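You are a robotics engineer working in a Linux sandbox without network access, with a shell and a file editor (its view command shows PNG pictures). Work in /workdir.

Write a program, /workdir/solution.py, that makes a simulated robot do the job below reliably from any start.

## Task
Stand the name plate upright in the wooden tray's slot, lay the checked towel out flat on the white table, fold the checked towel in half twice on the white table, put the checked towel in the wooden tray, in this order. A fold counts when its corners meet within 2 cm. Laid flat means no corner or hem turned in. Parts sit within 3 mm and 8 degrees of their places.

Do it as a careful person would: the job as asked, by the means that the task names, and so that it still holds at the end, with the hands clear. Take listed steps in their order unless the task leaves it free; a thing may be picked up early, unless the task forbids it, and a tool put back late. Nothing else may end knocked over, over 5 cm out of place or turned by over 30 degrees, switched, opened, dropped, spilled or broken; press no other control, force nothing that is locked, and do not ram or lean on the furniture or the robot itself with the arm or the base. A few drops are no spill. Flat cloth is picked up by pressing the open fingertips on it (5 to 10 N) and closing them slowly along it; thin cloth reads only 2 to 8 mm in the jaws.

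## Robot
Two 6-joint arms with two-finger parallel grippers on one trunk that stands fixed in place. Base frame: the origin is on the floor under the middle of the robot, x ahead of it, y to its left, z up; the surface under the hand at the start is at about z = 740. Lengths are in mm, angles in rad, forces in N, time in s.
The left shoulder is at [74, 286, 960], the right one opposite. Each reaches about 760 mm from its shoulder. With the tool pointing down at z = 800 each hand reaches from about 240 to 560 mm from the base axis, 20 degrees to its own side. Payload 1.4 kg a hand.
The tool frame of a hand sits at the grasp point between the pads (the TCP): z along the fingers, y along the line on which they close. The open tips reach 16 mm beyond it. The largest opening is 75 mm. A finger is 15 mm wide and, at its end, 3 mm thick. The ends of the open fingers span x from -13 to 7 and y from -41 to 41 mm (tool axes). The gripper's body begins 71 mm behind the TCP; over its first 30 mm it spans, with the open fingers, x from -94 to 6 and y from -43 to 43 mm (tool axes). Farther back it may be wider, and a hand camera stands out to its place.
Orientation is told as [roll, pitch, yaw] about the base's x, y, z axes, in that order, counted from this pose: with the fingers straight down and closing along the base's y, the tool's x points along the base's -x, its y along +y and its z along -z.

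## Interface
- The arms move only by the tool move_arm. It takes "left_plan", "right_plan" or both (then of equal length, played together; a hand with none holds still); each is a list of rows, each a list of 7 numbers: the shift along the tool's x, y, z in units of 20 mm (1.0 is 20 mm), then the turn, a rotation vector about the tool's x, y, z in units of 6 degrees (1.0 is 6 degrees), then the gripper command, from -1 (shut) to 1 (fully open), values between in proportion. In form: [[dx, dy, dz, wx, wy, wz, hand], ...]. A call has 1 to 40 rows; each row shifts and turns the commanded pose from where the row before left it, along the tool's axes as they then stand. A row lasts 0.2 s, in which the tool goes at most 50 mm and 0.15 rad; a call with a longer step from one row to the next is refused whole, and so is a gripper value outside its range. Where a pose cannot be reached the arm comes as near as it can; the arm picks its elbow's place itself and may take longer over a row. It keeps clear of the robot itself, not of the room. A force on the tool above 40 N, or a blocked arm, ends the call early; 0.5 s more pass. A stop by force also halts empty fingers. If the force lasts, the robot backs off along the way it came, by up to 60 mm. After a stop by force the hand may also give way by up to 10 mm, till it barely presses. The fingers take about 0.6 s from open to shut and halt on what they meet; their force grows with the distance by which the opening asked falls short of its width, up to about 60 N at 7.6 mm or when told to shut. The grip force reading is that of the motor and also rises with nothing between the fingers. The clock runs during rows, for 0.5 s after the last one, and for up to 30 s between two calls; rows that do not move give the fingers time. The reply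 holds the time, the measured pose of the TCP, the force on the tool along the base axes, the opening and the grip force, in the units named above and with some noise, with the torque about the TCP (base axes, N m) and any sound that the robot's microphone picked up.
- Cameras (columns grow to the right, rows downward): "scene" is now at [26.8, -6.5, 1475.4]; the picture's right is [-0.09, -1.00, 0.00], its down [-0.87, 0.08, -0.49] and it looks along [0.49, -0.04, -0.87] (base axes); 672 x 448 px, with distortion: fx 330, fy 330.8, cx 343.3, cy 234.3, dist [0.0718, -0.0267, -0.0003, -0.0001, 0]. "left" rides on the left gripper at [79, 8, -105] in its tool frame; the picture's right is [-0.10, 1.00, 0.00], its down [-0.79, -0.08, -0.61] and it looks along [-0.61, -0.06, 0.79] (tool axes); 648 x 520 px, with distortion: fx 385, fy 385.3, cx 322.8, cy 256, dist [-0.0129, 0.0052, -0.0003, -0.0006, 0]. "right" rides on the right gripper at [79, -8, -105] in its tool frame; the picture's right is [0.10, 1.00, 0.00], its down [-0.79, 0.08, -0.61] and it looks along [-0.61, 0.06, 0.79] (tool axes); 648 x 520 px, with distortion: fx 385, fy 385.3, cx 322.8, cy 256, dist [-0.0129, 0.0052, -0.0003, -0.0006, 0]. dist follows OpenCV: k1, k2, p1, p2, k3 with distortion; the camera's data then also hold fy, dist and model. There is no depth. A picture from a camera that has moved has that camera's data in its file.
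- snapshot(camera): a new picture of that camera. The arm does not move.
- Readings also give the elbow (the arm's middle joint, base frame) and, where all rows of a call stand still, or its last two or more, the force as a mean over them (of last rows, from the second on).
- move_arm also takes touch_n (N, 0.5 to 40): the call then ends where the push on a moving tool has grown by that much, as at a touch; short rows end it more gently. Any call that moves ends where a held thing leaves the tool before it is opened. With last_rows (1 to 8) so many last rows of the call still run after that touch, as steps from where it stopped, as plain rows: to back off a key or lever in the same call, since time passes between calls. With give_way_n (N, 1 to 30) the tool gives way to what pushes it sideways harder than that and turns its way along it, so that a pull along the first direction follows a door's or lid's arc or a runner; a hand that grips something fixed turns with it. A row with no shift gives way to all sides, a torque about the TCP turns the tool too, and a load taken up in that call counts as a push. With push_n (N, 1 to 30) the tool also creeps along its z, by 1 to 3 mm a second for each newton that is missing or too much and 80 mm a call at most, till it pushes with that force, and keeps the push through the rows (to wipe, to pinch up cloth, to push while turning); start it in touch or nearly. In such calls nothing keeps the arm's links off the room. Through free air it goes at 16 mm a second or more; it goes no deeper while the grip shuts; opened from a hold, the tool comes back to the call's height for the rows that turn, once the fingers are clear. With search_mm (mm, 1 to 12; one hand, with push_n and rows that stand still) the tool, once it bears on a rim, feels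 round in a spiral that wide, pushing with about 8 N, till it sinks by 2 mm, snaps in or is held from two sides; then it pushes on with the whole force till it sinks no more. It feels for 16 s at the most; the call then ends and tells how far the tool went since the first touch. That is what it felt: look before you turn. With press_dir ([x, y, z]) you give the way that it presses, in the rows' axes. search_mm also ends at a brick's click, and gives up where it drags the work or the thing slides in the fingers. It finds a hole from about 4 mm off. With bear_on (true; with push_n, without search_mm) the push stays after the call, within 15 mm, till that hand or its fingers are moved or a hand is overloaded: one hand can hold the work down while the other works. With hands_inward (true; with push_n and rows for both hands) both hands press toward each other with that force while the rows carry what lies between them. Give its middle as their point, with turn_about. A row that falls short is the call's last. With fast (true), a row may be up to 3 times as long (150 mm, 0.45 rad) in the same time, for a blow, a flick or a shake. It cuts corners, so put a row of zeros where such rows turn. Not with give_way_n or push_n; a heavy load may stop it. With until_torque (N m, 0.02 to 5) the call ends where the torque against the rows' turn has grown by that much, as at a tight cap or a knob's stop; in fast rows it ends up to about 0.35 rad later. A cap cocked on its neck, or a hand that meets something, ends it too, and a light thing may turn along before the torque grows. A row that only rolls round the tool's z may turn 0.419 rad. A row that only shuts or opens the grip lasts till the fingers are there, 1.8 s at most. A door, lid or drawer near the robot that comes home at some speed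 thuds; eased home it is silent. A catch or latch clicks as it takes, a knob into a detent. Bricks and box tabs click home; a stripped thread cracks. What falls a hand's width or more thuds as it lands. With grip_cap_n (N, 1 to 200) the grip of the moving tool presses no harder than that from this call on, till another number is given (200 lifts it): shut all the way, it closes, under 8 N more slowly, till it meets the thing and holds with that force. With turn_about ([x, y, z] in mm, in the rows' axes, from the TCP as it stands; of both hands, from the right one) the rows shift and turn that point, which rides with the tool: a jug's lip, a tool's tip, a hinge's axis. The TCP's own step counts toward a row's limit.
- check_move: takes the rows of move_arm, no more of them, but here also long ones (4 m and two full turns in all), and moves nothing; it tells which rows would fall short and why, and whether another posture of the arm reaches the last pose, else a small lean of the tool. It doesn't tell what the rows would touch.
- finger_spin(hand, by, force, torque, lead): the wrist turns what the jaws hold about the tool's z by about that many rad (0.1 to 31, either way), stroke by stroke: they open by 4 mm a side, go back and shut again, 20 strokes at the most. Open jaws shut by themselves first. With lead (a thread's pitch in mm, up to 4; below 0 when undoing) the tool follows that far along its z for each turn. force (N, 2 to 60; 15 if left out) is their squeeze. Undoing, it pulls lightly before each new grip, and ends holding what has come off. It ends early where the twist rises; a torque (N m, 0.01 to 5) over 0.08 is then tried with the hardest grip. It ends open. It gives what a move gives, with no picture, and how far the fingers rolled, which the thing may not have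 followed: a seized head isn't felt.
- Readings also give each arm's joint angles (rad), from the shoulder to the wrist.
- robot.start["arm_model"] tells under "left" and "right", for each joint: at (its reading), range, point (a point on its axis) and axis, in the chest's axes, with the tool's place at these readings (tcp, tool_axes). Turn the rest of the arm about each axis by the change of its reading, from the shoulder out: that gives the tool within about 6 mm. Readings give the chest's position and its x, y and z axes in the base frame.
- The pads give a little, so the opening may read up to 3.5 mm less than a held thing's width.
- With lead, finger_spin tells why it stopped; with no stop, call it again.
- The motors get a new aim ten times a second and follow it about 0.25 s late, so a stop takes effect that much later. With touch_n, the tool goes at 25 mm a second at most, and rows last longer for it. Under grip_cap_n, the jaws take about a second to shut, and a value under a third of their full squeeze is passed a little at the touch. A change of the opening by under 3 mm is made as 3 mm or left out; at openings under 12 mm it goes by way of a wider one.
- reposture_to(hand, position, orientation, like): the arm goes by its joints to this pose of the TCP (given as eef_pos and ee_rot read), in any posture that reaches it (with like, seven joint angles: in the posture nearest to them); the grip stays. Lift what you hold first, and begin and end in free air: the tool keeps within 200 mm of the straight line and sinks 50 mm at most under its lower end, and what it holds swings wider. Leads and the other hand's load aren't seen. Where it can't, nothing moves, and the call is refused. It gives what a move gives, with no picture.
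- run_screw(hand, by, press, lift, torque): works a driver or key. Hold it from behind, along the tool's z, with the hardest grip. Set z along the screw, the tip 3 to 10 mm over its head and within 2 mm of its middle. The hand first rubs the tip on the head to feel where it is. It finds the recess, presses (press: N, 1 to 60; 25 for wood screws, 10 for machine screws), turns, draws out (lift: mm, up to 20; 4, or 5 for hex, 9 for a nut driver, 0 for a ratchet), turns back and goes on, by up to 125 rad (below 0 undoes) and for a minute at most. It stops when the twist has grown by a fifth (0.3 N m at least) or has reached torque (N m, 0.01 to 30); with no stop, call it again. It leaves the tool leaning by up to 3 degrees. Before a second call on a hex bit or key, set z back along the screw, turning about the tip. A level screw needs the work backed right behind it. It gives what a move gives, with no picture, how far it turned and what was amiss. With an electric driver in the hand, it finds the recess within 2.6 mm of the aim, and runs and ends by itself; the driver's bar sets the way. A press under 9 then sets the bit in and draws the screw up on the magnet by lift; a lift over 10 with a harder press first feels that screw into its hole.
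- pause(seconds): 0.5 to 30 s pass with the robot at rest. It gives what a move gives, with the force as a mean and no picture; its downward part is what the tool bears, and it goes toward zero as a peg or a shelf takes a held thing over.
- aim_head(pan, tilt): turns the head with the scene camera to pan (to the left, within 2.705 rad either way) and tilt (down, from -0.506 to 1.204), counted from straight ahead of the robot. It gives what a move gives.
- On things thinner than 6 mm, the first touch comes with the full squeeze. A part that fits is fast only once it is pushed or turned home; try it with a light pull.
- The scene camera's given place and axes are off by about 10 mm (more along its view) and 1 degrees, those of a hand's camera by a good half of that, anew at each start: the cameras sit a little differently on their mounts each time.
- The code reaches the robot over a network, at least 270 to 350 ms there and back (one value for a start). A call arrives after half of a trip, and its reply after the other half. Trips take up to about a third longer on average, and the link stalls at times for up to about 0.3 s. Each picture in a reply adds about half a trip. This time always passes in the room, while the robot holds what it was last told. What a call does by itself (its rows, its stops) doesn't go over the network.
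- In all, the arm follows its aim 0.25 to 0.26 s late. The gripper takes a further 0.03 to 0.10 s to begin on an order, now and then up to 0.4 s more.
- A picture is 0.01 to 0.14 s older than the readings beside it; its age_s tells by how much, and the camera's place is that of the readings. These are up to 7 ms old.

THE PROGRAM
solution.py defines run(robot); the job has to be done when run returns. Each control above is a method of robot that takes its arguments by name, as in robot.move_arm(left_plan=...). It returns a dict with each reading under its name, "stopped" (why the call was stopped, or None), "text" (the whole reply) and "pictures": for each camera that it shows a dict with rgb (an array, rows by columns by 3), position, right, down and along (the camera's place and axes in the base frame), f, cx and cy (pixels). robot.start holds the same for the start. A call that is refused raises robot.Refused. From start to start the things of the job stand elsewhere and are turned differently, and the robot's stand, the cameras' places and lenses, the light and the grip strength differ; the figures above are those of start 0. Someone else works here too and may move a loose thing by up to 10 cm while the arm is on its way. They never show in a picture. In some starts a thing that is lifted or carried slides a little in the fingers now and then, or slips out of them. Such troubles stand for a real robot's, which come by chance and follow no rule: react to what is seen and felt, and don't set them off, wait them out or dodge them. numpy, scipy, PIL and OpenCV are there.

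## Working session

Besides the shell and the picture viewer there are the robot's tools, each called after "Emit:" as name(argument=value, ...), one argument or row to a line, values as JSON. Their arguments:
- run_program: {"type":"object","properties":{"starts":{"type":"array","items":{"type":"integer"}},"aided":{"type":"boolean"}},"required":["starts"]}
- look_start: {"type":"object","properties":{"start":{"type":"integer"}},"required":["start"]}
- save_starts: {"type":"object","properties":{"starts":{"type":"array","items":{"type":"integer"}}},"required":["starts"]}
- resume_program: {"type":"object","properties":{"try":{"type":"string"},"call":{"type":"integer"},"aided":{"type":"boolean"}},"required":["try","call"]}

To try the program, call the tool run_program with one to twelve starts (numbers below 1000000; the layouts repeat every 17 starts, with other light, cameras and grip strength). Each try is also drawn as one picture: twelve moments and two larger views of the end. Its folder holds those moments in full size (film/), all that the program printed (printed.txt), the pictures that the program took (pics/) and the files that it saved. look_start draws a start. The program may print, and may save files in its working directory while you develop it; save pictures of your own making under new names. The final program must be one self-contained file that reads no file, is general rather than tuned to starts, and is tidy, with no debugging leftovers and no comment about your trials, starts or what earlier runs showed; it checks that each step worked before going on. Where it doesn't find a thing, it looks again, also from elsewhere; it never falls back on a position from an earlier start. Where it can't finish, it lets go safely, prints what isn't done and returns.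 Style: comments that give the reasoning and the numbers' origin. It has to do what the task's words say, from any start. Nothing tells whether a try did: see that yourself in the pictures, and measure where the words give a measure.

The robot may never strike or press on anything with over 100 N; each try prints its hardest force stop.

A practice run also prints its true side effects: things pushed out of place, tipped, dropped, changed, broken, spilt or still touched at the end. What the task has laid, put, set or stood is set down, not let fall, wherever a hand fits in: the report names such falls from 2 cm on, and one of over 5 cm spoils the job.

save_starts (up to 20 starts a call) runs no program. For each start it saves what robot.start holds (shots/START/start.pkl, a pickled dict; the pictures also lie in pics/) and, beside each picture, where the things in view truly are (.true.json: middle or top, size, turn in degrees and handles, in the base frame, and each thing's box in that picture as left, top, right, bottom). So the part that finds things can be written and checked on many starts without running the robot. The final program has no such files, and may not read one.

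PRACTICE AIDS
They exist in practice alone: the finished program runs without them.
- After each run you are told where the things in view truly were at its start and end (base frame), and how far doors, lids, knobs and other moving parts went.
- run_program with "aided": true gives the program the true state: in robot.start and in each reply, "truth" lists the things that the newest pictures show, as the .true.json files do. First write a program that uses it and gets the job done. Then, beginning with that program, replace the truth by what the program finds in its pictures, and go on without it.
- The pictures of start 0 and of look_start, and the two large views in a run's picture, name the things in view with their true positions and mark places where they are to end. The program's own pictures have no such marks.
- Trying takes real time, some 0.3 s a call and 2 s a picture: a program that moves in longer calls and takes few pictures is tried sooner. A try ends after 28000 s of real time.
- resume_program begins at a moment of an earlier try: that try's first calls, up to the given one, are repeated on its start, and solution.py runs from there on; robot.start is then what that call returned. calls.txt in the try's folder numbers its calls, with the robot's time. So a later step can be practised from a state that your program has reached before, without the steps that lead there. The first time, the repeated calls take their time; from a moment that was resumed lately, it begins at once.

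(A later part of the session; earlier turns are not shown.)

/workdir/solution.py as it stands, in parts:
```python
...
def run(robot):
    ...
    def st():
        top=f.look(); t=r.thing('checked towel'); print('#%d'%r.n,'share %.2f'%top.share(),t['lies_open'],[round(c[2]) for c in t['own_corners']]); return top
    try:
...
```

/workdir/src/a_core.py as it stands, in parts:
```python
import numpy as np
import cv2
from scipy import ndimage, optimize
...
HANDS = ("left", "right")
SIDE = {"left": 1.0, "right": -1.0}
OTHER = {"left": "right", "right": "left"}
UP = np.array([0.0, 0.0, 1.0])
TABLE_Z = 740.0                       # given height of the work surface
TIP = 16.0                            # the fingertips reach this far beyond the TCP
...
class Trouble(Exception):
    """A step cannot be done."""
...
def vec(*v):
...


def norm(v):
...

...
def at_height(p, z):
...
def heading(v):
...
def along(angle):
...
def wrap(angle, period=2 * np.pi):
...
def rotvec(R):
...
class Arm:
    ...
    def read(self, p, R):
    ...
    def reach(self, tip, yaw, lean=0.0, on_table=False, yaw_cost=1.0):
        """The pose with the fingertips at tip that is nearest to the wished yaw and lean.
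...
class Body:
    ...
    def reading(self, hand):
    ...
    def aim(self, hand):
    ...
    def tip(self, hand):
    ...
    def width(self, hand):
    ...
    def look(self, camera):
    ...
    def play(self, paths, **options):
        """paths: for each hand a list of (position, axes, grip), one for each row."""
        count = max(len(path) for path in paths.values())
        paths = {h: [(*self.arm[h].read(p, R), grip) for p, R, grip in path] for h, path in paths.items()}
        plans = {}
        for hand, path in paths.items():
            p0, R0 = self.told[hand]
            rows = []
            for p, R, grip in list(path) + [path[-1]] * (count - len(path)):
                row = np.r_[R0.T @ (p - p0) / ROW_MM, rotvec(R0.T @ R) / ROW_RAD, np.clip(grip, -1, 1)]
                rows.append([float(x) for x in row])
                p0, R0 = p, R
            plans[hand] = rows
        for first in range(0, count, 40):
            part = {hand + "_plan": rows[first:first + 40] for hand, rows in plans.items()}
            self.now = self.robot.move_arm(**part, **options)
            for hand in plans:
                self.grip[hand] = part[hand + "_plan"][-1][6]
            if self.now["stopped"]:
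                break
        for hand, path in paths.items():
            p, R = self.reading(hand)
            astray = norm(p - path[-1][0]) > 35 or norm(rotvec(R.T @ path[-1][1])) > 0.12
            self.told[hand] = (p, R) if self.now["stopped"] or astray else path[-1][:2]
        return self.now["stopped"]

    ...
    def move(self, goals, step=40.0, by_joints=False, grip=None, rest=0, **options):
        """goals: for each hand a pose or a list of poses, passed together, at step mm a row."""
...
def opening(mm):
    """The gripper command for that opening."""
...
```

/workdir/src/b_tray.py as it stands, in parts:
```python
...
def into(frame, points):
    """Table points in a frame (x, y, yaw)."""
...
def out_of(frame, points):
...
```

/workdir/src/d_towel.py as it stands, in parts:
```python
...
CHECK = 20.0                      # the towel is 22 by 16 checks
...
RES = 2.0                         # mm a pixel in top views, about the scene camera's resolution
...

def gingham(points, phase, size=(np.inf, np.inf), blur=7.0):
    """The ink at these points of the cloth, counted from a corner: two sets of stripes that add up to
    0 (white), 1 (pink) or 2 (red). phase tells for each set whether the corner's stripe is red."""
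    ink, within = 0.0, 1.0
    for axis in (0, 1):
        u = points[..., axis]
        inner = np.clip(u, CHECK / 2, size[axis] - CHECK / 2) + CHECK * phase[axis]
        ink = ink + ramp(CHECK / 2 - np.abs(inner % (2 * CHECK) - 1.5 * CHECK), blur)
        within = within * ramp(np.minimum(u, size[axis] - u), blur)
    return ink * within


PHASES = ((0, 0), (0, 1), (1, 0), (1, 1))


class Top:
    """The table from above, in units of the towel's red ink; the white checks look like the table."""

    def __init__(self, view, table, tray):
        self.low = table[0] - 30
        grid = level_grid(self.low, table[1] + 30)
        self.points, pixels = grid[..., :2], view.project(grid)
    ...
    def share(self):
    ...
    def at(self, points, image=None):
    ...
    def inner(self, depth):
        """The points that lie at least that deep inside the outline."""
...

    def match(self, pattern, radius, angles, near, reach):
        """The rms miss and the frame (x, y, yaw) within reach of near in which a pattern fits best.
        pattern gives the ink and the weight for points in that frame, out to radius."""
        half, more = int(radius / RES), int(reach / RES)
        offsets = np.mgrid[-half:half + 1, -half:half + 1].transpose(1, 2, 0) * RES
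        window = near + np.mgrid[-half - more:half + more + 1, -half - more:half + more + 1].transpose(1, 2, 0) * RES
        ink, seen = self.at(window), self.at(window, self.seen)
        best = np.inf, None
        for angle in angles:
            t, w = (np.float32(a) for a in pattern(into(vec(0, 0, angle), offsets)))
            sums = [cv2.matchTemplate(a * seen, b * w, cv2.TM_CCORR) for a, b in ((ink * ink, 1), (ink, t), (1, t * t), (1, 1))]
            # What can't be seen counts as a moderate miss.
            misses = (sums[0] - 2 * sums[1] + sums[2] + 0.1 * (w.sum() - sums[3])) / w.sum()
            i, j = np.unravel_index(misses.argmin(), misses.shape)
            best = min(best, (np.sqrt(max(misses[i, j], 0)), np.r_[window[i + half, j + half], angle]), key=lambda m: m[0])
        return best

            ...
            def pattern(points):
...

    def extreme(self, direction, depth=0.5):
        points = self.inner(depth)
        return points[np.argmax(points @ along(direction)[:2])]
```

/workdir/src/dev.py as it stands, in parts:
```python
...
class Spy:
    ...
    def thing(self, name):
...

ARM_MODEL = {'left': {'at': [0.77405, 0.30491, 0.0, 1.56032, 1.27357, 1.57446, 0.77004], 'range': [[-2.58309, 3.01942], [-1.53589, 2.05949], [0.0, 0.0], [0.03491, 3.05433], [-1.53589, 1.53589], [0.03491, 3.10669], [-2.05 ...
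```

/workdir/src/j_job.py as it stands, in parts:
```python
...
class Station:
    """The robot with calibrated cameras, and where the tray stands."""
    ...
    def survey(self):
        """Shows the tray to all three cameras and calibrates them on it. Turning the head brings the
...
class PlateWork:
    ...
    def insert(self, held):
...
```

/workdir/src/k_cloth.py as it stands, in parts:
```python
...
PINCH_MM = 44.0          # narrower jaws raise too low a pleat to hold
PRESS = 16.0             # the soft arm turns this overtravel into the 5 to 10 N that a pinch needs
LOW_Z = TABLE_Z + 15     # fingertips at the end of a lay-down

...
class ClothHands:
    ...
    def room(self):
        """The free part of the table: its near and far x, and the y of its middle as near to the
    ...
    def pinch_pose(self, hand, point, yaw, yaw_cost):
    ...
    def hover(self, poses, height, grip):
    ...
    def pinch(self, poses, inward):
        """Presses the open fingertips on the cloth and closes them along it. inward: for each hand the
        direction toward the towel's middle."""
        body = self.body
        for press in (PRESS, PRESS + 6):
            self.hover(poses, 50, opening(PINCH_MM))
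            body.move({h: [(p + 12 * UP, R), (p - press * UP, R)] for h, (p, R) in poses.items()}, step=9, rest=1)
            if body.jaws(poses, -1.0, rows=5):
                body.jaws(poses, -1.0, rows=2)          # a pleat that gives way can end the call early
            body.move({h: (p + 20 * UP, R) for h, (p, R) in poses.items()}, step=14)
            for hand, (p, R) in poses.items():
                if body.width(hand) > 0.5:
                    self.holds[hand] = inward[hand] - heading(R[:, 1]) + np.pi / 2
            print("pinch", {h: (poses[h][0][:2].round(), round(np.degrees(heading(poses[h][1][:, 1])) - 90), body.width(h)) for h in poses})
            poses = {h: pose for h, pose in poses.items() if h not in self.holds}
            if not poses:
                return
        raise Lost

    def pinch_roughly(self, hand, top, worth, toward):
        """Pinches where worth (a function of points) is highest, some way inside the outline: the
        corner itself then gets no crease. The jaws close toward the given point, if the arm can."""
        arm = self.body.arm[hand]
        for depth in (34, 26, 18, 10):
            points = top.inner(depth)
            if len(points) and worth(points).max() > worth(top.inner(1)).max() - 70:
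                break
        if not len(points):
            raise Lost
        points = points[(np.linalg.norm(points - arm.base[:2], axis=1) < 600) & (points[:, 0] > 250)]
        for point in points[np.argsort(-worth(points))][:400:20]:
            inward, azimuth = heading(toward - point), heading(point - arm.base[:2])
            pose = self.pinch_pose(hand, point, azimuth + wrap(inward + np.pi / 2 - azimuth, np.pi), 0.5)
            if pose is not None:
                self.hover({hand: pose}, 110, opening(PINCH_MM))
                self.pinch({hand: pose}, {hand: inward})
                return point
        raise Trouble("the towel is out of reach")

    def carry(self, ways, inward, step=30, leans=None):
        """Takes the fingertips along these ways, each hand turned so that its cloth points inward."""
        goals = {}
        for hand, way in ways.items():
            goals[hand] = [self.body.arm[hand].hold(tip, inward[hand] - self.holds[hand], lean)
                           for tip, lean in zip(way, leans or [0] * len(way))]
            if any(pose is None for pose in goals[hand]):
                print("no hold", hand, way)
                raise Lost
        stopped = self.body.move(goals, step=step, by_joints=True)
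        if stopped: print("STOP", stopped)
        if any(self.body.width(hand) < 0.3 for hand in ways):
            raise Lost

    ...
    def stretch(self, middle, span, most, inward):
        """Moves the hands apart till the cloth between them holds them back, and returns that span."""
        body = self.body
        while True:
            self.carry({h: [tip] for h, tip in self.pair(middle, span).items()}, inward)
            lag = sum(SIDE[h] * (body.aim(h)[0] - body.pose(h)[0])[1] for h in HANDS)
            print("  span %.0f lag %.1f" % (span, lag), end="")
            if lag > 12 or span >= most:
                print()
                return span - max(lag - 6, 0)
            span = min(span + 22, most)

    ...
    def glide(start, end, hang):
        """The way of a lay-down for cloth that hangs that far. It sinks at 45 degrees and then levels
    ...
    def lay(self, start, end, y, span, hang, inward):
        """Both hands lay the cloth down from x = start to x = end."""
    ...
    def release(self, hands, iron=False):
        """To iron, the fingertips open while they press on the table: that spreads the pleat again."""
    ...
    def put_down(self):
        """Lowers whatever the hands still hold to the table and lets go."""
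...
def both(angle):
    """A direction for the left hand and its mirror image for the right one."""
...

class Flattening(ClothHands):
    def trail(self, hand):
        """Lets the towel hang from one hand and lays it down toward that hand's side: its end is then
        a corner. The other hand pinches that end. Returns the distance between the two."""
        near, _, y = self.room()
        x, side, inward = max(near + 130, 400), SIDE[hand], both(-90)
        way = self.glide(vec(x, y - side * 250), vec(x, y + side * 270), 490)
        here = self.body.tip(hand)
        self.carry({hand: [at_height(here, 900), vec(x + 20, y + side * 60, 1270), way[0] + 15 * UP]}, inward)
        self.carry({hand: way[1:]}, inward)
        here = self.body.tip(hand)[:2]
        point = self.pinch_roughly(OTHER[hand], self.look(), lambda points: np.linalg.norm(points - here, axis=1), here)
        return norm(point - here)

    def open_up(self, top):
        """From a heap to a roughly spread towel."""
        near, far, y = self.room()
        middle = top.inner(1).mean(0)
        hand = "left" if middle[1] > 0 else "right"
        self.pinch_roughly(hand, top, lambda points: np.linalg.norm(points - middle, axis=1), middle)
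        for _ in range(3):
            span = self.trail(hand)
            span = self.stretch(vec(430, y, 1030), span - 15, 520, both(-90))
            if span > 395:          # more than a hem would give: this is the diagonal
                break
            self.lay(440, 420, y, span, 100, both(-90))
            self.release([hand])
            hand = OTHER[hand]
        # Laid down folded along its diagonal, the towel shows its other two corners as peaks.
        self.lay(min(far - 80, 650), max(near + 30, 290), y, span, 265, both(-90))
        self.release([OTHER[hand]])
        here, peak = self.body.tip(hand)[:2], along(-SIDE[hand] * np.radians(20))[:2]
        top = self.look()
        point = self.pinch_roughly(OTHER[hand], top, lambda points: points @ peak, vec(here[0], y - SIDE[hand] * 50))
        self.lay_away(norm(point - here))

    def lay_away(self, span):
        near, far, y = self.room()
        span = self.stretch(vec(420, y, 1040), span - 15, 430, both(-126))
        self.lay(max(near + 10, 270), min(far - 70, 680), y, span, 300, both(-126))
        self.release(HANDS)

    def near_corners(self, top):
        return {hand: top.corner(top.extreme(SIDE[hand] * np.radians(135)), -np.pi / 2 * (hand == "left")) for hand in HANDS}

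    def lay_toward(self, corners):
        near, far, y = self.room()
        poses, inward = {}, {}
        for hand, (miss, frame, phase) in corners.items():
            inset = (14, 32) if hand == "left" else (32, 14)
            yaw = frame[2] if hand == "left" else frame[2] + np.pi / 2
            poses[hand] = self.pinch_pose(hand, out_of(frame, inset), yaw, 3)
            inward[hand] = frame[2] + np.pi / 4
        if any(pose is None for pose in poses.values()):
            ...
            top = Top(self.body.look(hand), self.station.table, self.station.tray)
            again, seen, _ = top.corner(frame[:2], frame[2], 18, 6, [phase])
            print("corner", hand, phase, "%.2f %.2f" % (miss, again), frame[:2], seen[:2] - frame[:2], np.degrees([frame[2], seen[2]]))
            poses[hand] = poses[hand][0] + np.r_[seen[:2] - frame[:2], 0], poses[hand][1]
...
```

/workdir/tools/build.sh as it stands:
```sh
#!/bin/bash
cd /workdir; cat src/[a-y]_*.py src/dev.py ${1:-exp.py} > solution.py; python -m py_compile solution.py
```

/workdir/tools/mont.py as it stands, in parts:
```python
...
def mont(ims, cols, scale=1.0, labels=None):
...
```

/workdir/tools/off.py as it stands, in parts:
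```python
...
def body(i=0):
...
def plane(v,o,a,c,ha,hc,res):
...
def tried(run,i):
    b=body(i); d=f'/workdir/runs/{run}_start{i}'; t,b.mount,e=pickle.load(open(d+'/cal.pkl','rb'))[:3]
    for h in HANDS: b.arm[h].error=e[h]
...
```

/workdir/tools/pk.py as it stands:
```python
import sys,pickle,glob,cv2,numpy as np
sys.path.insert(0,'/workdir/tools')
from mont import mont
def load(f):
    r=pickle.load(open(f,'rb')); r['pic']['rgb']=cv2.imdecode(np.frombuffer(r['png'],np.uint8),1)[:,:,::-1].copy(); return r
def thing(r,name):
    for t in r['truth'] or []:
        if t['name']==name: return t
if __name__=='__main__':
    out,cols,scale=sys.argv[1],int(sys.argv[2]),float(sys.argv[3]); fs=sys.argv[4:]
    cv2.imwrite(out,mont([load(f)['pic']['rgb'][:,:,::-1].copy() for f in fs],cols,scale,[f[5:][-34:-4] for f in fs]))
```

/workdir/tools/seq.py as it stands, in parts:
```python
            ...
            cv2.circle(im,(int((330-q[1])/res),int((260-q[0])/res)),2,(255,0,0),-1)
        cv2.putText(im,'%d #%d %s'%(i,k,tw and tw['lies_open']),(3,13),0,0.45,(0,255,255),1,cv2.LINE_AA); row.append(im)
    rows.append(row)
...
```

View /workdir/tmp/a.png

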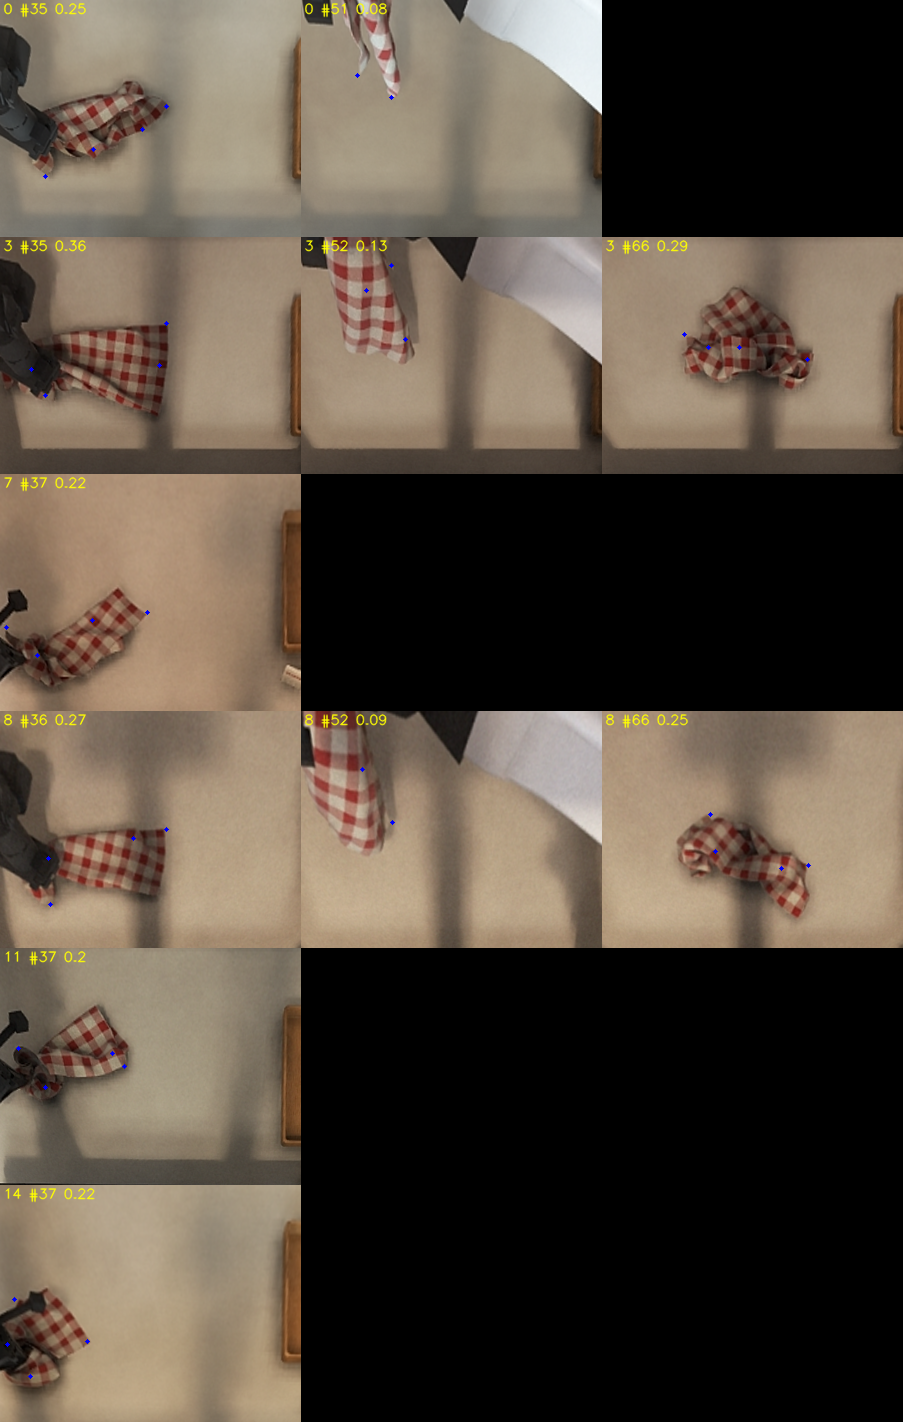

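View /workdir/runs/033_start0/film.png

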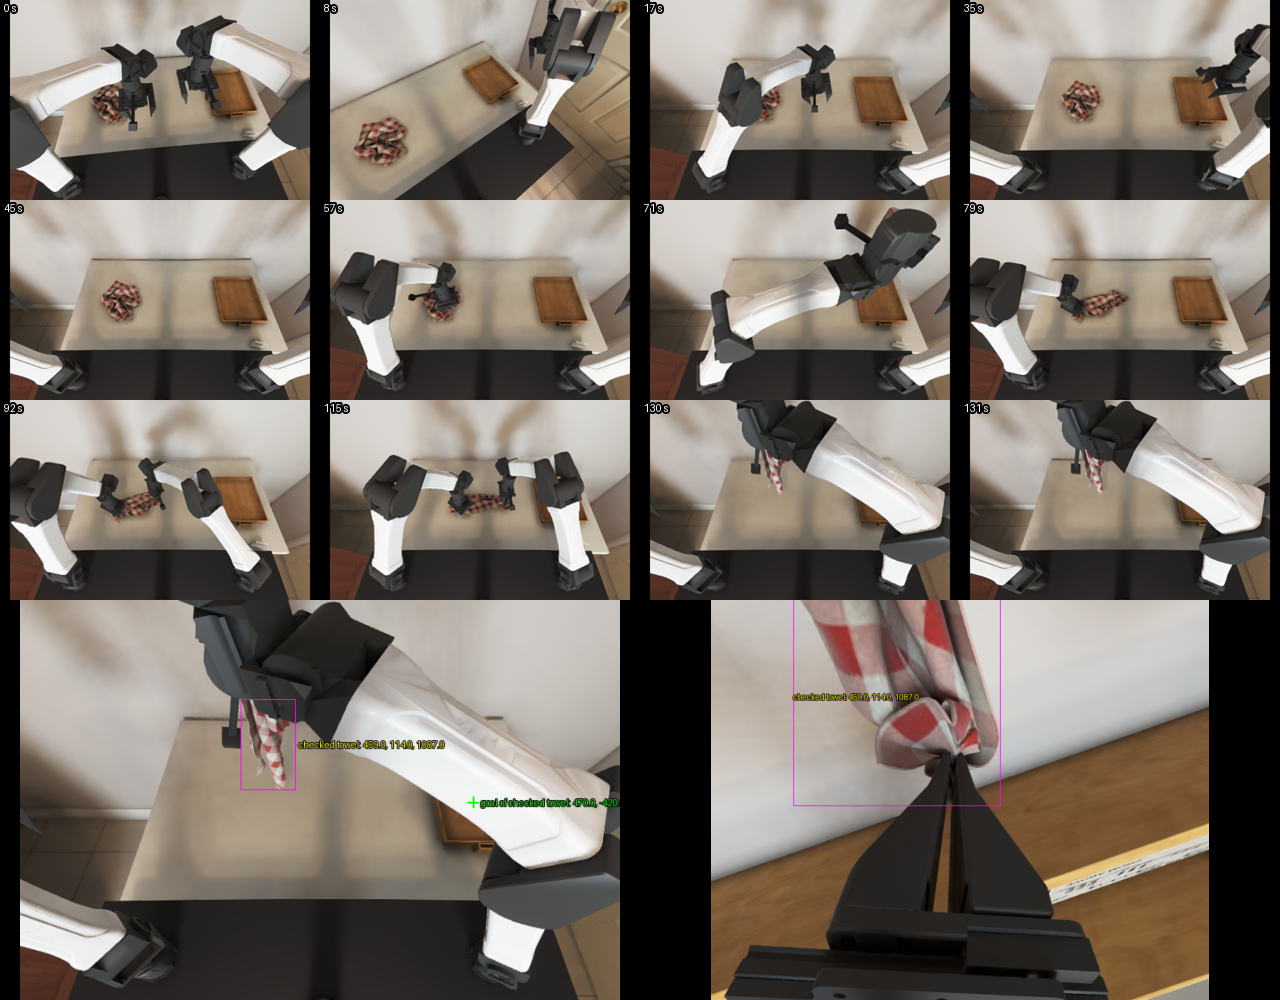

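```bash
cd /workdir && sed -n '28,60p' runs/033_start0/calls.txt | cut -c1-260; python - <<'E'
import sys; sys.path.insert(0,'tools')
from off import *
b,vs,t=tried('033',0)
for k in (35,51): print(k,{a:c for a,c in vs[k].rec['state'].items() if 'right' in a or a=='stopped'})
E
```

```text
28 55.8 s move_arm
29 57.0 s move_arm
30 59.8 s move_arm
31 62.3 s move_arm
32 63.7 s move_arm
33 71.5 s move_arm
34 78.8 s move_arm
35 79.2 s snapshot
36 84.5 s move_arm
37 85.8 s move_arm
38 88.6 s move_arm
39 91.7 s move_arm
40 93.1 s move_arm
41 96.4 s move_arm
42 97.7 s move_arm
43 98.8 s move_arm
44 101.3 s move_arm
45 103.6 s move_arm
46 115.1 s move_arm
47 116.9 s move_arm
48 123.4 s move_arm
49 124.5 s move_arm
50 129.9 s move_arm
51 130.3 s snapshot
35 {'stopped': None, 'right_eef_pos': [251.3, -520.4, 979.5], 'right_ee_rot': [-0.003, 0.003, -0.778], 'right_wrist_force': [0.6, 0.2, 0.0], 'right_moment': [-0.03, 0.02, -0.01], 'right_grip_width': 74.9, 'right_grip_force': 0.1, 'right_joint angles': [-0.843, 0.246, 0.0, 1.552, 1.347, 1.574, -0.065], 'right_elbow': [116.0, -362.9, 1216.2]}
51 {'stopped': None, 'right_eef_pos': [421.1, 106.8, 1265.8], 'right_ee_rot': [1.346, -1.089, -1.157], 'right_wrist_force': [-0.8, -1.0, -1.4], 'right_moment': [-0.11, 0.0, -0.02], 'right_grip_width': 2.7, 'right_grip_force': 37.0, 'right_joint angles': [1.038, 0.386, 0.0, 0.89, 0.447, 2.391, 0.583], 'right_elbow': [120.0, -197.0, 1204.9]}
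```

```bash
cd /workdir && python - <<'E'
import re
s=open('src/d_towel.py').read()
i=s.index("    def match(self"); j=s.index("    def extreme(")
s=s[:i]+'''    def misses(self, pattern, radius, angles, near, reach):
        """The rms miss of a pattern at its best angle, for each frame (x, y, yaw) within reach of near.
        pattern gives the ink and the weight for points in that frame, out to radius."""
        half, more = int(radius / RES), int(reach / RES)
        offsets, shifts, window = (np.mgrid[-n:n + 1, -n:n + 1].transpose(1, 2, 0) * RES for n in (half, more, half + more))
        ink, seen = self.at(near + window), self.at(near + window, self.seen)
        maps = []
        for angle in angles:
            t, w = (np.float32(a) for a in pattern(into(vec(0, 0, angle), offsets)))
            sums = [cv2.matchTemplate(a * seen, b * w, cv2.TM_CCORR) for a, b in ((ink * ink, 1), (ink, t), (1, t * t), (1, 1))]
            maps.append((sums[0] - 2 * sums[1] + sums[2] + UNSEEN ** 2 * (w.sum() - sums[3])) / w.sum())
        return np.sqrt(np.min(maps, 0).clip(0)), np.dstack([near + shifts, np.array(angles)[np.argmin(maps, 0)]])

    def match(self, *search):
        misses, frames = self.misses(*search)
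        return float(misses.min()), frames.reshape(-1, 3)[misses.argmin()]

    def corner(self, frame, reach, turn, phase):
        """The best fit of a flat corner near that frame; the cloth lies in the frame's first quadrant."""
        angles = frame[2] + np.radians(np.arange(-turn, turn + 1, 1.5))
        return Corner(*self.match(corner_pattern(phase), CORNER, angles, frame[:2], reach), phase)

    def corners(self):
        """The places that look like a flat corner with bare table round it, the best first."""
        points, found = self.inner(1), []
        low, high = points.min(0), points.max(0)
        for phase in PHASES:
            misses, frames = self.misses(corner_pattern(phase), CORNER, np.radians(np.arange(0, 360, 6)),
                                         (low + high) / 2, (high - low).max() / 2 + 20)
            best = (misses == ndimage.minimum_filter(misses, 15)) & (misses < 0.6)
            found += [self.corner(frame, 4, 3, phase) for frame in frames[best]]
        found.sort(key=lambda corner: corner.miss)
        return [c for k, c in enumerate(found) if all(norm(c.frame[:2] - b.frame[:2]) > 45 for b in found[:k])]

'''+s[j:]
s=s.replace('''PHASES = ((0, 0), (0, 1), (1, 0), (1, 1))
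''','''PHASES = ((0, 0), (0, 1), (1, 0), (1, 1))
CORNER = 72.0                     # a corner is judged out to this radius
UNSEEN = 0.45                     # what can't be seen counts as this much of a miss
Corner = namedtuple("Corner", "miss frame phase")


def corner_pattern(phase):
    return lambda points: (gingham(points, phase), (points.min(-1) > -22) & (np.linalg.norm(points, axis=-1) < CORNER))
''')
open('src/d_towel.py','w').write(s)
s=open('src/a_core.py').read()
s=s.replace("import numpy as np\n","from collections import namedtuple\n\nimport numpy as np\n",1)
open('src/a_core.py','w').write(s)
s=open('tools/off.py').read()
s=s.replace("t,b.mount,e=pickle.load(open(d+'/cal.pkl','rb'))[:3]","t,b.mount,e,*rest=pickle.load(open(d+'/cal.pkl','rb')); b.table=rest[0] if rest else None")
open('tools/off.py','w').write(s)
E
cat > tools/corn.py <<'E'
"""corn.py run starts: corner detections against the truth"""
import sys,time; sys.path.insert(0,'/workdir/tools')
from off import *
run=sys.argv[1]
starts=[int(a) for a in sys.argv[2:]] or sorted(int(d.split('start')[1]) for d in glob.glob(f'runs/{run}_start*'))
for i in starts:
    b,vs,t=tried(run,i)
    for k,v in [(k,v) for k,v in vs.items() if v.camera=='scene'][4:]:
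        top=Top(v,b.table,t)
        if not top.cloth.any(): continue
        t0=time.time(); cs=top.corners(); tc=np.array(thing(v.rec,'checked towel')['own_corners'])
        print(i,k,'%.1fs'%(time.time()-t0),' | '.join('%.2f %d%d d%.0f'%(c.miss,*c.phase,np.linalg.norm(tc[:,:2]-c.frame[:2],axis=1).min()) for c in cs[:5]))
E
python tools/corn.py 033
```

```text
0 27 1.6s 0.21 11 d8 | 0.31 00 d141 | 0.35 00 d45 | 0.42 00 d125 | 0.43 00 d71
0 35 1.9s 0.30 00 d18 | 0.39 00 d126 | 0.41 00 d51 | 0.42 00 d62 | 0.43 00 d109
0 51 1.5s 0.37 00 d344 | 0.37 00 d284 | 0.42 00 d284 | 0.42 00 d307 | 0.42 00 d207
3 27 1.5s 0.19 11 d4 | 0.32 00 d139 | 0.37 00 d46 | 0.38 00 d121 | 0.40 11 d59
3 35 2.3s 0.26 11 d4 | 0.31 01 d105 | 0.32 11 d21 | 0.34 11 d46 | 0.34 01 d129
3 52 2.0s 0.36 00 d235 | 0.37 00 d80 | 0.37 00 d313 | 0.38 00 d128 | 0.40 00 d219
3 66 1.7s 0.34 11 d138 | 0.36 00 d74 | 0.37 10 d86 | 0.38 00 d41 | 0.43 00 d113
7 27 1.8s 0.30 01 d11 | 0.33 00 d123 | 0.35 10 d61 | 0.39 00 d36 | 0.42 00 d133
7 37 2.3s 0.26 11 d84 | 0.27 01 d6 | 0.33 10 d98 | 0.34 10 d56 | 0.34 01 d96
8 27 1.7s 0.29 11 d8 | 0.32 00 d128 | 0.37 00 d35 | 0.39 00 d86 | 0.40 00 d127
8 36 1.9s 0.26 01 d133 | 0.28 11 d43 | 0.31 01 d90 | 0.32 11 d115 | 0.36 01 d13
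8 52 3.3s 0.35 00 d315 | 0.36 00 d300 | 0.37 00 d402 | 0.37 00 d439 | 0.38 00 d369
8 66 2.0s 0.31 01 d114 | 0.33 11 d63 | 0.39 10 d18 | 0.41 00 d101 | 0.41 10 d84
11 27 1.7s 0.24 11 d9 | 0.33 00 d135 | 0.37 00 d41 | 0.38 10 d56 | 0.40 01 d54
11 37 1.7s 0.30 00 d35 | 0.32 11 d116 | 0.40 00 d82 | 0.40 11 d117 | 0.41 00 d72
14 27 1.7s 0.29 01 d25 | 0.31 00 d142 | 0.39 00 d47 | 0.41 10 d45 | 0.41 00 d67
14 37 1.7s 0.17 01 d6 | 0.31 11 d95 | 0.36 10 d53 | 0.38 00 d68 | 0.38 00 d58
```

```bash
cd /workdir && cat > tmp/t1.py <<'E'
import sys,time; sys.path.insert(0,'/workdir/tools')
from off import *
ims=[]
for i,k in ((0,27),(3,35),(7,27),(7,37),(8,27),(8,36),(14,27),(14,37)):
    b,vs,t=tried('033',i); v=vs[k]; top=Top(v,b.table,t); c=top.inner(1).mean(0)
    A,C=np.meshgrid(np.arange(-150,150,1.),np.arange(-150,150,1.)); P=c+np.dstack([-C,-A])
    im=plane(v,np.r_[c,741.5],vec(0,-1,0),vec(-1,0,0),149.5,149.5,1.0)
    ink=cv2.cvtColor((255-top.at(P)*120).astype(np.uint8),cv2.COLOR_GRAY2BGR)
    for cn in top.corners()[:3]:
        q=out_of(cn.frame,[(60,0),(0,0),(0,60)])-c; q=np.c_[150-q[:,1],150-q[:,0]].astype(np.int32)
        cv2.polylines(ink,[q],False,(0,200,0),1); cv2.putText(ink,'%.2f'%cn.miss,tuple(int(a) for a in q[1]),0,0.4,(0,0,255),1)
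    for q in thing(v.rec,'checked towel')['own_corners']:
        q=np.array(q[:2])-c; cv2.circle(im,(int(150-q[1]),int(150-q[0])),2,(255,0,0),-1)
    ims+=[im,ink]
cv2.imwrite('tmp/a.png',mont(ims,4))
E
python tmp/t1.py
```

```text
(no output)
```

View /workdir/tmp/a.png

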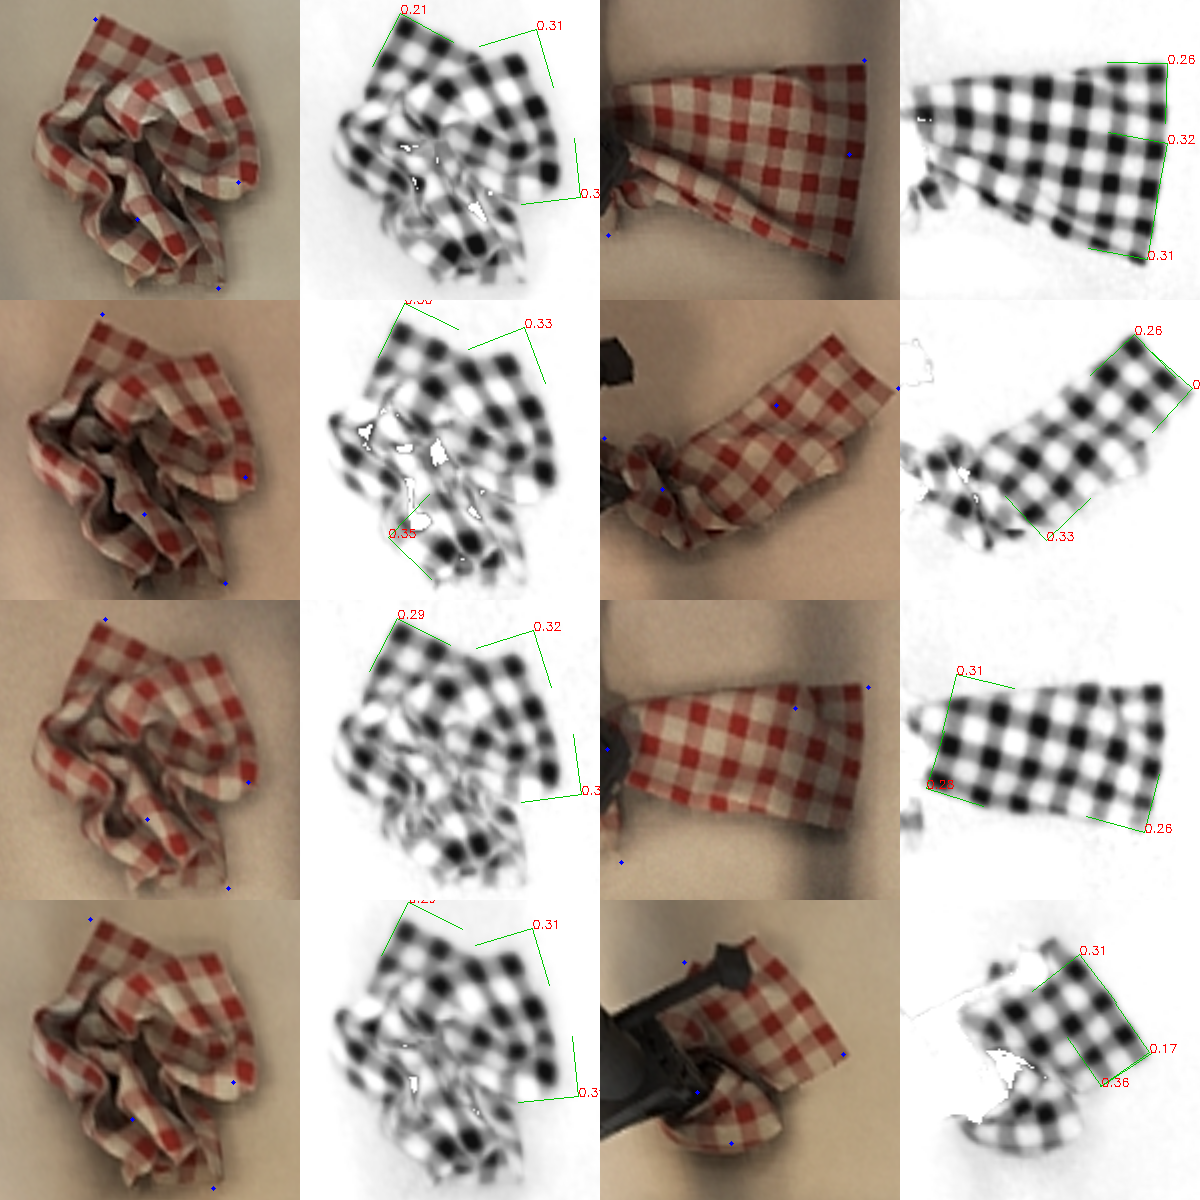

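```bash
cd /workdir && python - <<'E'
s=open('src/d_towel.py').read()
s=s.replace('''        return Corner(*self.match(corner_pattern(phase), CORNER, angles, frame[:2], reach), phase)
''','''        frame = self.match(corner_pattern(phase), CORNER, angles, frame[:2], reach)[1]
        checks = (np.mgrid[-1:3, -1:3].reshape(2, -1).T + 0.5) * CHECK
        return Corner(self.flaw(out_of(frame, checks), gingham(checks, phase)), frame, phase)

    def flaw(self, points, ink):
        """How far the ink at these points is from the expected one; the worst of them count most.
        A check that is missing or out of place is off by 1."""
        off = np.where(self.at(points, self.seen) > 0.5, self.at(points) - ink, UNSEEN)
        return float(np.sqrt(np.mean(np.sort(off ** 2)[-3:])))
''')
s=s.replace("blur=7.0","blur=10.0")
open('src/d_towel.py','w').write(s)
E
python tools/corn.py 033
```

```text
0 27 1.9s 0.53 11 d8 | 0.62 11 d50 | 0.63 10 d126 | 0.63 00 d21 | 0.64 10 d106
0 35 2.2s 0.51 00 d47 | 0.57 00 d18 | 0.58 00 d126 | 0.65 00 d51 | 0.66 10 d109
0 51 1.6s 0.45 00 d284 | 0.45 00 d307 | 0.45 01 d343 | 0.59 00 d281 | 0.60 00 d164
3 27 1.8s 0.16 11 d4 | 0.53 00 d81 | 0.56 11 d59 | 0.64 10 d101 | 0.73 11 d84
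3 35 2.9s 0.45 10 d131 | 0.45 00 d84 | 0.46 01 d105 | 0.48 11 d4 | 0.61 11 d72
3 52 2.5s 0.45 00 d234 | 0.45 00 d234 | 0.45 00 d296 | 0.45 01 d317 | 0.47 00 d80
3 66 1.9s 0.44 10 d113 | 0.46 11 d138 | 0.56 11 d81 | 0.57 00 d74 | 0.67 01 d64
7 27 2.0s 0.50 10 d61 | 0.55 11 d5 | 0.56 11 d67 | 0.59 11 d86 | 0.59 00 d122
7 37 3.0s 0.20 11 d84 | 0.20 01 d8 | 0.41 10 d76 | 0.45 00 d218 | 0.45 00 d212
8 27 2.0s 0.51 00 d79 | 0.57 01 d15 | 0.57 10 d52 | 0.59 10 d111 | 0.65 11 d90
8 36 2.1s 0.30 01 d133 | 0.44 11 d43 | 0.60 10 d108 | 0.61 10 d63 | 0.61 01 d102
8 52 3.9s 0.45 00 d318 | 0.45 00 d339 | 0.45 00 d371 | 0.45 00 d404 | 0.45 01 d300
8 66 2.2s 0.30 11 d103 | 0.41 01 d73 | 0.55 10 d48 | 0.59 11 d63 | 0.66 11 d26
11 27 2.1s 0.47 11 d112 | 0.53 00 d79 | 0.56 10 d56 | 0.61 11 d9 | 0.63 10 d120
11 37 2.0s 0.36 11 d116 | 0.45 00 d82 | 0.57 00 d9 | 0.60 01 d14 | 0.68 11 d117
14 27 1.8s 0.55 10 d127 | 0.57 10 d104 | 0.64 11 d55 | 0.66 00 d21 | 0.71 11 d90
14 37 1.6s 0.14 01 d6 | 0.43 11 d63 | 0.45 00 d71 | 0.48 11 d95 | 0.50 11 d41
```

```bash
cd /workdir && python - <<'E'
s=open('src/d_towel.py').read()
s=s.replace('''        frame = self.match(corner_pattern(phase), CORNER, angles, frame[:2], reach)[1]
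''','''        miss, frame = self.match(corner_pattern(phase), CORNER, angles, frame[:2], reach)
''')
s=s.replace("return Corner(self.flaw(","return Corner(miss, self.flaw(")
s=s.replace('"miss frame phase"','"miss flaw frame phase"')
s=s.replace("UNSEEN ** 2 * (w.sum() - sums[3])) / w.sum())","UNSEEN ** 2 * (w.sum() - sums[3])) / (t * t * w).sum())")
s=s.replace("UNSEEN = 0.45","UNSEEN = 0.6 ").replace("(misses < 0.6)","(misses < 0.7)")
s=s.replace('"""The rms miss of a pattern at','"""The rms miss of a pattern, as a share of its own ink, at')
s=s.replace("CORNER = 72.0","CORNER = 64.0")
open('src/d_towel.py','w').write(s)
s=open('tools/corn.py').read()
s=s.replace("'%.2f %d%d d%.0f'%(c.miss,","'%.2f %.2f %d%d d%.0f'%(c.miss,c.flaw,").replace("cs[:5]","cs[:4]")
open('tools/corn.py','w').write(s)
E
python tools/corn.py 033
```

```text
0 27 1.3s 0.17 0.53 11 d8 | 0.35 0.73 10 d122 | 0.38 1.03 00 d43 | 0.44 0.72 11 d91
0 35 1.5s 0.34 0.58 00 d17 | 0.47 0.74 00 d64 | 0.47 0.86 10 d125 | 0.47 0.68 00 d6
0 51 1.2s 0.50 0.69 01 d167 | 0.51 0.77 10 d197 | 0.53 0.76 00 d136 | 0.54 0.61 00 d284
3 27 1.3s 0.17 0.16 11 d4 | 0.38 0.83 10 d120 | 0.41 0.50 11 d60 | 0.42 1.03 00 d44
3 35 1.7s 0.21 0.49 11 d1 | 0.37 0.73 11 d21 | 0.38 0.61 11 d72 | 0.38 0.64 01 d129
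3 52 1.8s 0.43 0.54 00 d132 | 0.47 0.58 10 d22 | 0.49 0.50 01 d14 | 0.49 0.53 00 d82
3 66 1.4s 0.35 0.46 11 d138 | 0.40 0.52 11 d79 | 0.45 0.48 00 d73 | 0.46 0.92 00 d41
7 27 1.4s 0.26 0.76 11 d5 | 0.38 0.66 10 d110 | 0.41 1.14 00 d35 | 0.43 0.68 11 d86
7 37 1.8s 0.23 0.20 11 d84 | 0.30 0.24 01 d8 | 0.37 0.56 10 d107 | 0.45 0.54 10 d64
8 27 1.6s 0.22 1.00 11 d8 | 0.35 0.72 10 d111 | 0.41 0.92 00 d33 | 0.50 0.93 11 d63
8 36 1.5s 0.28 0.41 11 d43 | 0.30 0.30 01 d133 | 0.33 0.56 11 d69 | 0.35 0.64 11 d115
8 52 3.1s 0.45 0.62 01 d132 | 0.50 0.84 00 d345 | 0.50 0.63 00 d156 | 0.51 0.75 10 d47
8 66 1.5s 0.29 0.28 11 d103 | 0.35 0.59 11 d63 | 0.41 0.68 11 d24 | 0.43 0.85 11 d65
11 27 1.6s 0.20 0.61 11 d9 | 0.38 0.59 10 d118 | 0.39 0.66 11 d50 | 0.40 1.17 00 d40
11 37 1.5s 0.31 0.37 11 d116 | 0.39 0.53 00 d35 | 0.43 0.68 11 d117 | 0.53 0.78 00 d52
14 27 1.5s 0.25 0.99 11 d12 | 0.35 0.56 10 d125 | 0.41 1.12 00 d45 | 0.45 0.77 11 d90
14 37 1.6s 0.17 0.14 01 d6 | 0.33 0.48 11 d95 | 0.38 0.58 10 d53 | 0.48 0.49 11 d63
```

```bash
cd /workdir && python - <<'E'
s=open('src/d_towel.py').read()
i=s.index("    def extreme(")
s=s[:i]+'''    def within(self, tip, reach):
        """The point that lies deepest in the outline within reach of tip: at a corner, on its bisector."""
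        depth = cv2.distanceTransform(self.cloth.astype(np.uint8), cv2.DIST_L2, 5)
        depth[np.linalg.norm(self.points - tip, axis=-1) > reach] = 0
        return self.points.reshape(-1, 2)[depth.argmax()] if depth.max() > 0 else tip

    def end(self, worth):
        """The point of the towel for which worth, a function of points, is highest."""
        points = self.inner(1)
        return points[np.argmax(worth(points))]
'''
open('src/d_towel.py','w').write(s)

s=open('src/a_core.py').read()
s=s.replace('''        for hand, path in paths.items():
            p, R = self.reading(hand)
            astray = norm(p - path[-1][0]) > 35 or norm(rotvec(R.T @ path[-1][1])) > 0.12
            self.told[hand] = (p, R) if self.now["stopped"] or astray else path[-1][:2]
        return self.now["stopped"]
''','''        stopped = self.now["stopped"]
        for hand, path in paths.items():
            p, R = self.reading(hand)
            astray = norm(p - path[-1][0]) > 35 or norm(rotvec(R.T @ path[-1][1])) > 0.12
            self.told[hand] = (p, R) if self.now["stopped"] or astray else path[-1][:2]
            stopped = stopped or (astray and "fell short")
        return stopped
''')
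open('src/a_core.py','w').write(s)

s=open('src/k_cloth.py').read()
i=s.index("    def pinch_roughly("); j=s.index("    def carry(")
s=s[:i]+'''    def rough_pose(self, hand, point, inward):
        """The jaws close along inward if the arm can."""
        azimuth = heading(point - self.body.arm[hand].base[:2])
        return self.pinch_pose(hand, point, azimuth + wrap(inward + np.pi / 2 - azimuth, np.pi), 0.5)

    def pinch_end(self, hand, top, end):
        """Pinches some way inside that end of the towel, so that a corner itself gets no crease.
        Returns the place, or None if the hand can't get there."""
        point = top.within(end, INSET)
        inward = heading(point - end)
        pose = self.rough_pose(hand, point, inward)
        if pose is None:
            print("unreachable", hand, point)
            return None
        self.hover({hand: pose}, 110, opening(PINCH_MM))
        self.pinch({hand: pose}, {hand: inward})
        return point

'''+s[j:]
s=s.replace("LOW_Z = TABLE_Z + 15 ","INSET = 44.0\nLOW_Z = TABLE_Z + 15 ")
s=s.replace('''        if stopped: print("STOP", stopped)
        if any(''','''        if stopped: print("STOP", stopped, {h: self.body.tip(h).round() for h in ways}, self.body.now["text"].split("\\n")[0][:150])
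        if stopped or any(''')
s=s.replace('''            print("pinch", {h: (poses[h][0][:2].round(), round(np.degrees(heading(poses[h][1][:, 1])) - 90), body.width(h)) for h in poses})
''','''            for h in poses: dev_pinch(body, h, poses[h])
''')
s=s.replace('''            print("  span %.0f lag %.1f" % (span, lag), end="")
            if lag > 12 or span >= most:
                print()
''','''            if lag > 12 or span >= most:
                print("  span %.0f lag %.0f" % (span, lag))
''')
i=s.index("class Flattening"); j=s.index("    def lay_away(")
s=s[:i]+'''class Flattening(ClothHands):
    def trail(self, hand, height):
        """Lets the towel hang from one hand and lays it down toward that hand's side, till the
        fingertips are at height: its end is then a corner."""
        near, _, _ = self.room()
        x, side, inward = max(near + 130, 400), SIDE[hand], both(-90)
        way = [p for p in self.glide(vec(x, -side * 20), vec(x, side * 480), 500) if p[2] >= height]
        self.carry({hand: [at_height(self.body.tip(hand), 900), way[0] + 15 * UP]}, inward)
        self.carry({hand: way[1:]}, inward)

    def pull(self, hand, top):
        """Draws the towel toward the robot by its nearest part."""
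        base = self.body.arm[hand].base[:2]
        point = self.pinch_end(hand, top, top.end(lambda points: -np.linalg.norm(points - base, axis=1)))
        if point is None:
            raise Trouble("the towel is out of reach")
        near, _, y = self.room()
        shift = vec(max(near + 150, 400), y + SIDE[hand] * 100) - top.inner(1).mean(0)
        p, R = self.body.aim(hand)
        goal = self.body.arm[hand].reach(at_height(point + shift, LOW_Z + 10), heading(R[:, 1]) - np.pi / 2)
        self.body.move({hand: goal}, step=25, by_joints=True)
        self.release([hand])

    def open_up(self, top):
        """From a heap to a roughly spread towel."""
        near, far, y = self.room()
        hand, other = OTHER[self.station.near], self.station.near
        corners = [c for c in top.corners() if c.miss < 0.32]
        middle = top.inner(1).mean(0)
        end = corners[0].frame[:2] if corners else top.end(lambda points: np.linalg.norm(points - middle, axis=1))
        if self.pinch_end(hand, top, end) is None:
            self.pull(hand, top)
            raise Lost
        self.trail(hand, 880 if corners else 0)
        if not corners:
            self.release([hand])
            raise Lost
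        here, top = self.body.tip(hand), self.look()
        point = self.pinch_end(other, top, top.end(lambda points: -SIDE[hand] * points[:, 1]))
        if point is None:
            raise Lost
        span = self.stretch(vec(430, y, 1030), norm(at_height(point, TABLE_Z) - here) - 15, 520, both(-90))
        # Laid down folded along its diagonal, the towel shows its other two corners as peaks.
        self.lay(min(far - 80, 650), max(near + 30, 290), y, span, 265, both(-90))
        self.release([other])
        if span < 380:
            raise Lost
        here, peak = self.body.tip(hand)[:2], along(-SIDE[hand] * np.radians(20))[:2]
        top = self.look()
        point = self.pinch_end(other, top, top.end(lambda points: points @ peak))
        if point is None:
            raise Lost
        self.lay_away(norm(point - here))

'''+s[j:]
s=s.replace('''        return {hand: top.corner(top.extreme(SIDE[hand] * np.radians(135)), -np.pi / 2 * (hand == "left")) for hand in HANDS}
''','''        ends = {hand: top.end(lambda points: points @ along(SIDE[hand] * np.radians(135))[:2]) for hand in HANDS}
        return {hand: min((top.corner(np.r_[ends[hand], -np.pi / 2 * (hand == "left")], 30, 24, phase) for phase in PHASES),
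                          key=lambda c: c.miss) for hand in HANDS}
''')
s=s.replace("for hand, (miss, frame, phase) in corners.items():","for hand, (miss, flaw, frame, phase) in corners.items():")
s=s.replace("again, seen, _ = top.corner(frame[:2], frame[2], 18, 6, [phase])","again, flaw2, seen, _ = top.corner(frame, 18, 6, phase)")
s=s.replace('''print("corner", hand, phase, "%.2f %.2f" % (miss, again), frame[:2], seen[:2] - frame[:2], np.degrees([frame[2], seen[2]]))''','''print("corner", hand[0], phase, "%.2f/%.2f %.2f/%.2f" % (miss, flaw, again, flaw2), seen[:2] - frame[:2], np.degrees([frame[2], seen[2]]))''')
open('src/k_cloth.py','w').write(s)
s=open('src/dev.py').read()
s=s.replace("ARM_MODEL =",'''def dev_pinch(body, h, pose):
    t = body.robot.thing('checked towel'); p = pose[0] + TIP * pose[1][:, 2]
    d = np.linalg.norm(np.array(t['own_corners'])[:, :2] - p[:2], axis=1) if t else np.zeros(1)
    print('#%d pinch %s %d,%d yaw %d w%.1f c%d d%.0f' % (body.robot.n, h[0], p[0], p[1], np.degrees(wrap(heading(pose[1][:, 1]) - np.pi / 2)), body.width(h), d.argmin(), d.min()))


ARM_MODEL =''')
open('src/dev.py','w').write(s)
E
cat > exp.py <<'E'

def run(robot):
    r=Spy(robot,False); s=Station(r); s.survey()
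    _pickle.dump((s.tray,s.body.mount,{h:s.body.arm[h].error for h in HANDS},s.table),open('cal.pkl','wb'))
    f=Flattening(s)
    def st():
        top=f.look(); t=r.thing('checked towel'); print('#%d'%r.n,'share %.2f'%top.share(),t['lies_open'],[round(c[2]) for c in t['own_corners']]); return top
    for k in range(3):
        try:
            f.open_up(st()); top=st(); f.lay_toward(f.near_corners(top)); st(); break
        except Exception as e:
            import traceback; print(type(e).__name__,[(x.name,x.lineno) for x in traceback.extract_tb(e.__traceback__)[1:]],e); f.put_down()
            if k==2: st()
E
tools/build.sh && python -c "import solution"
```

```text
(no output)
```

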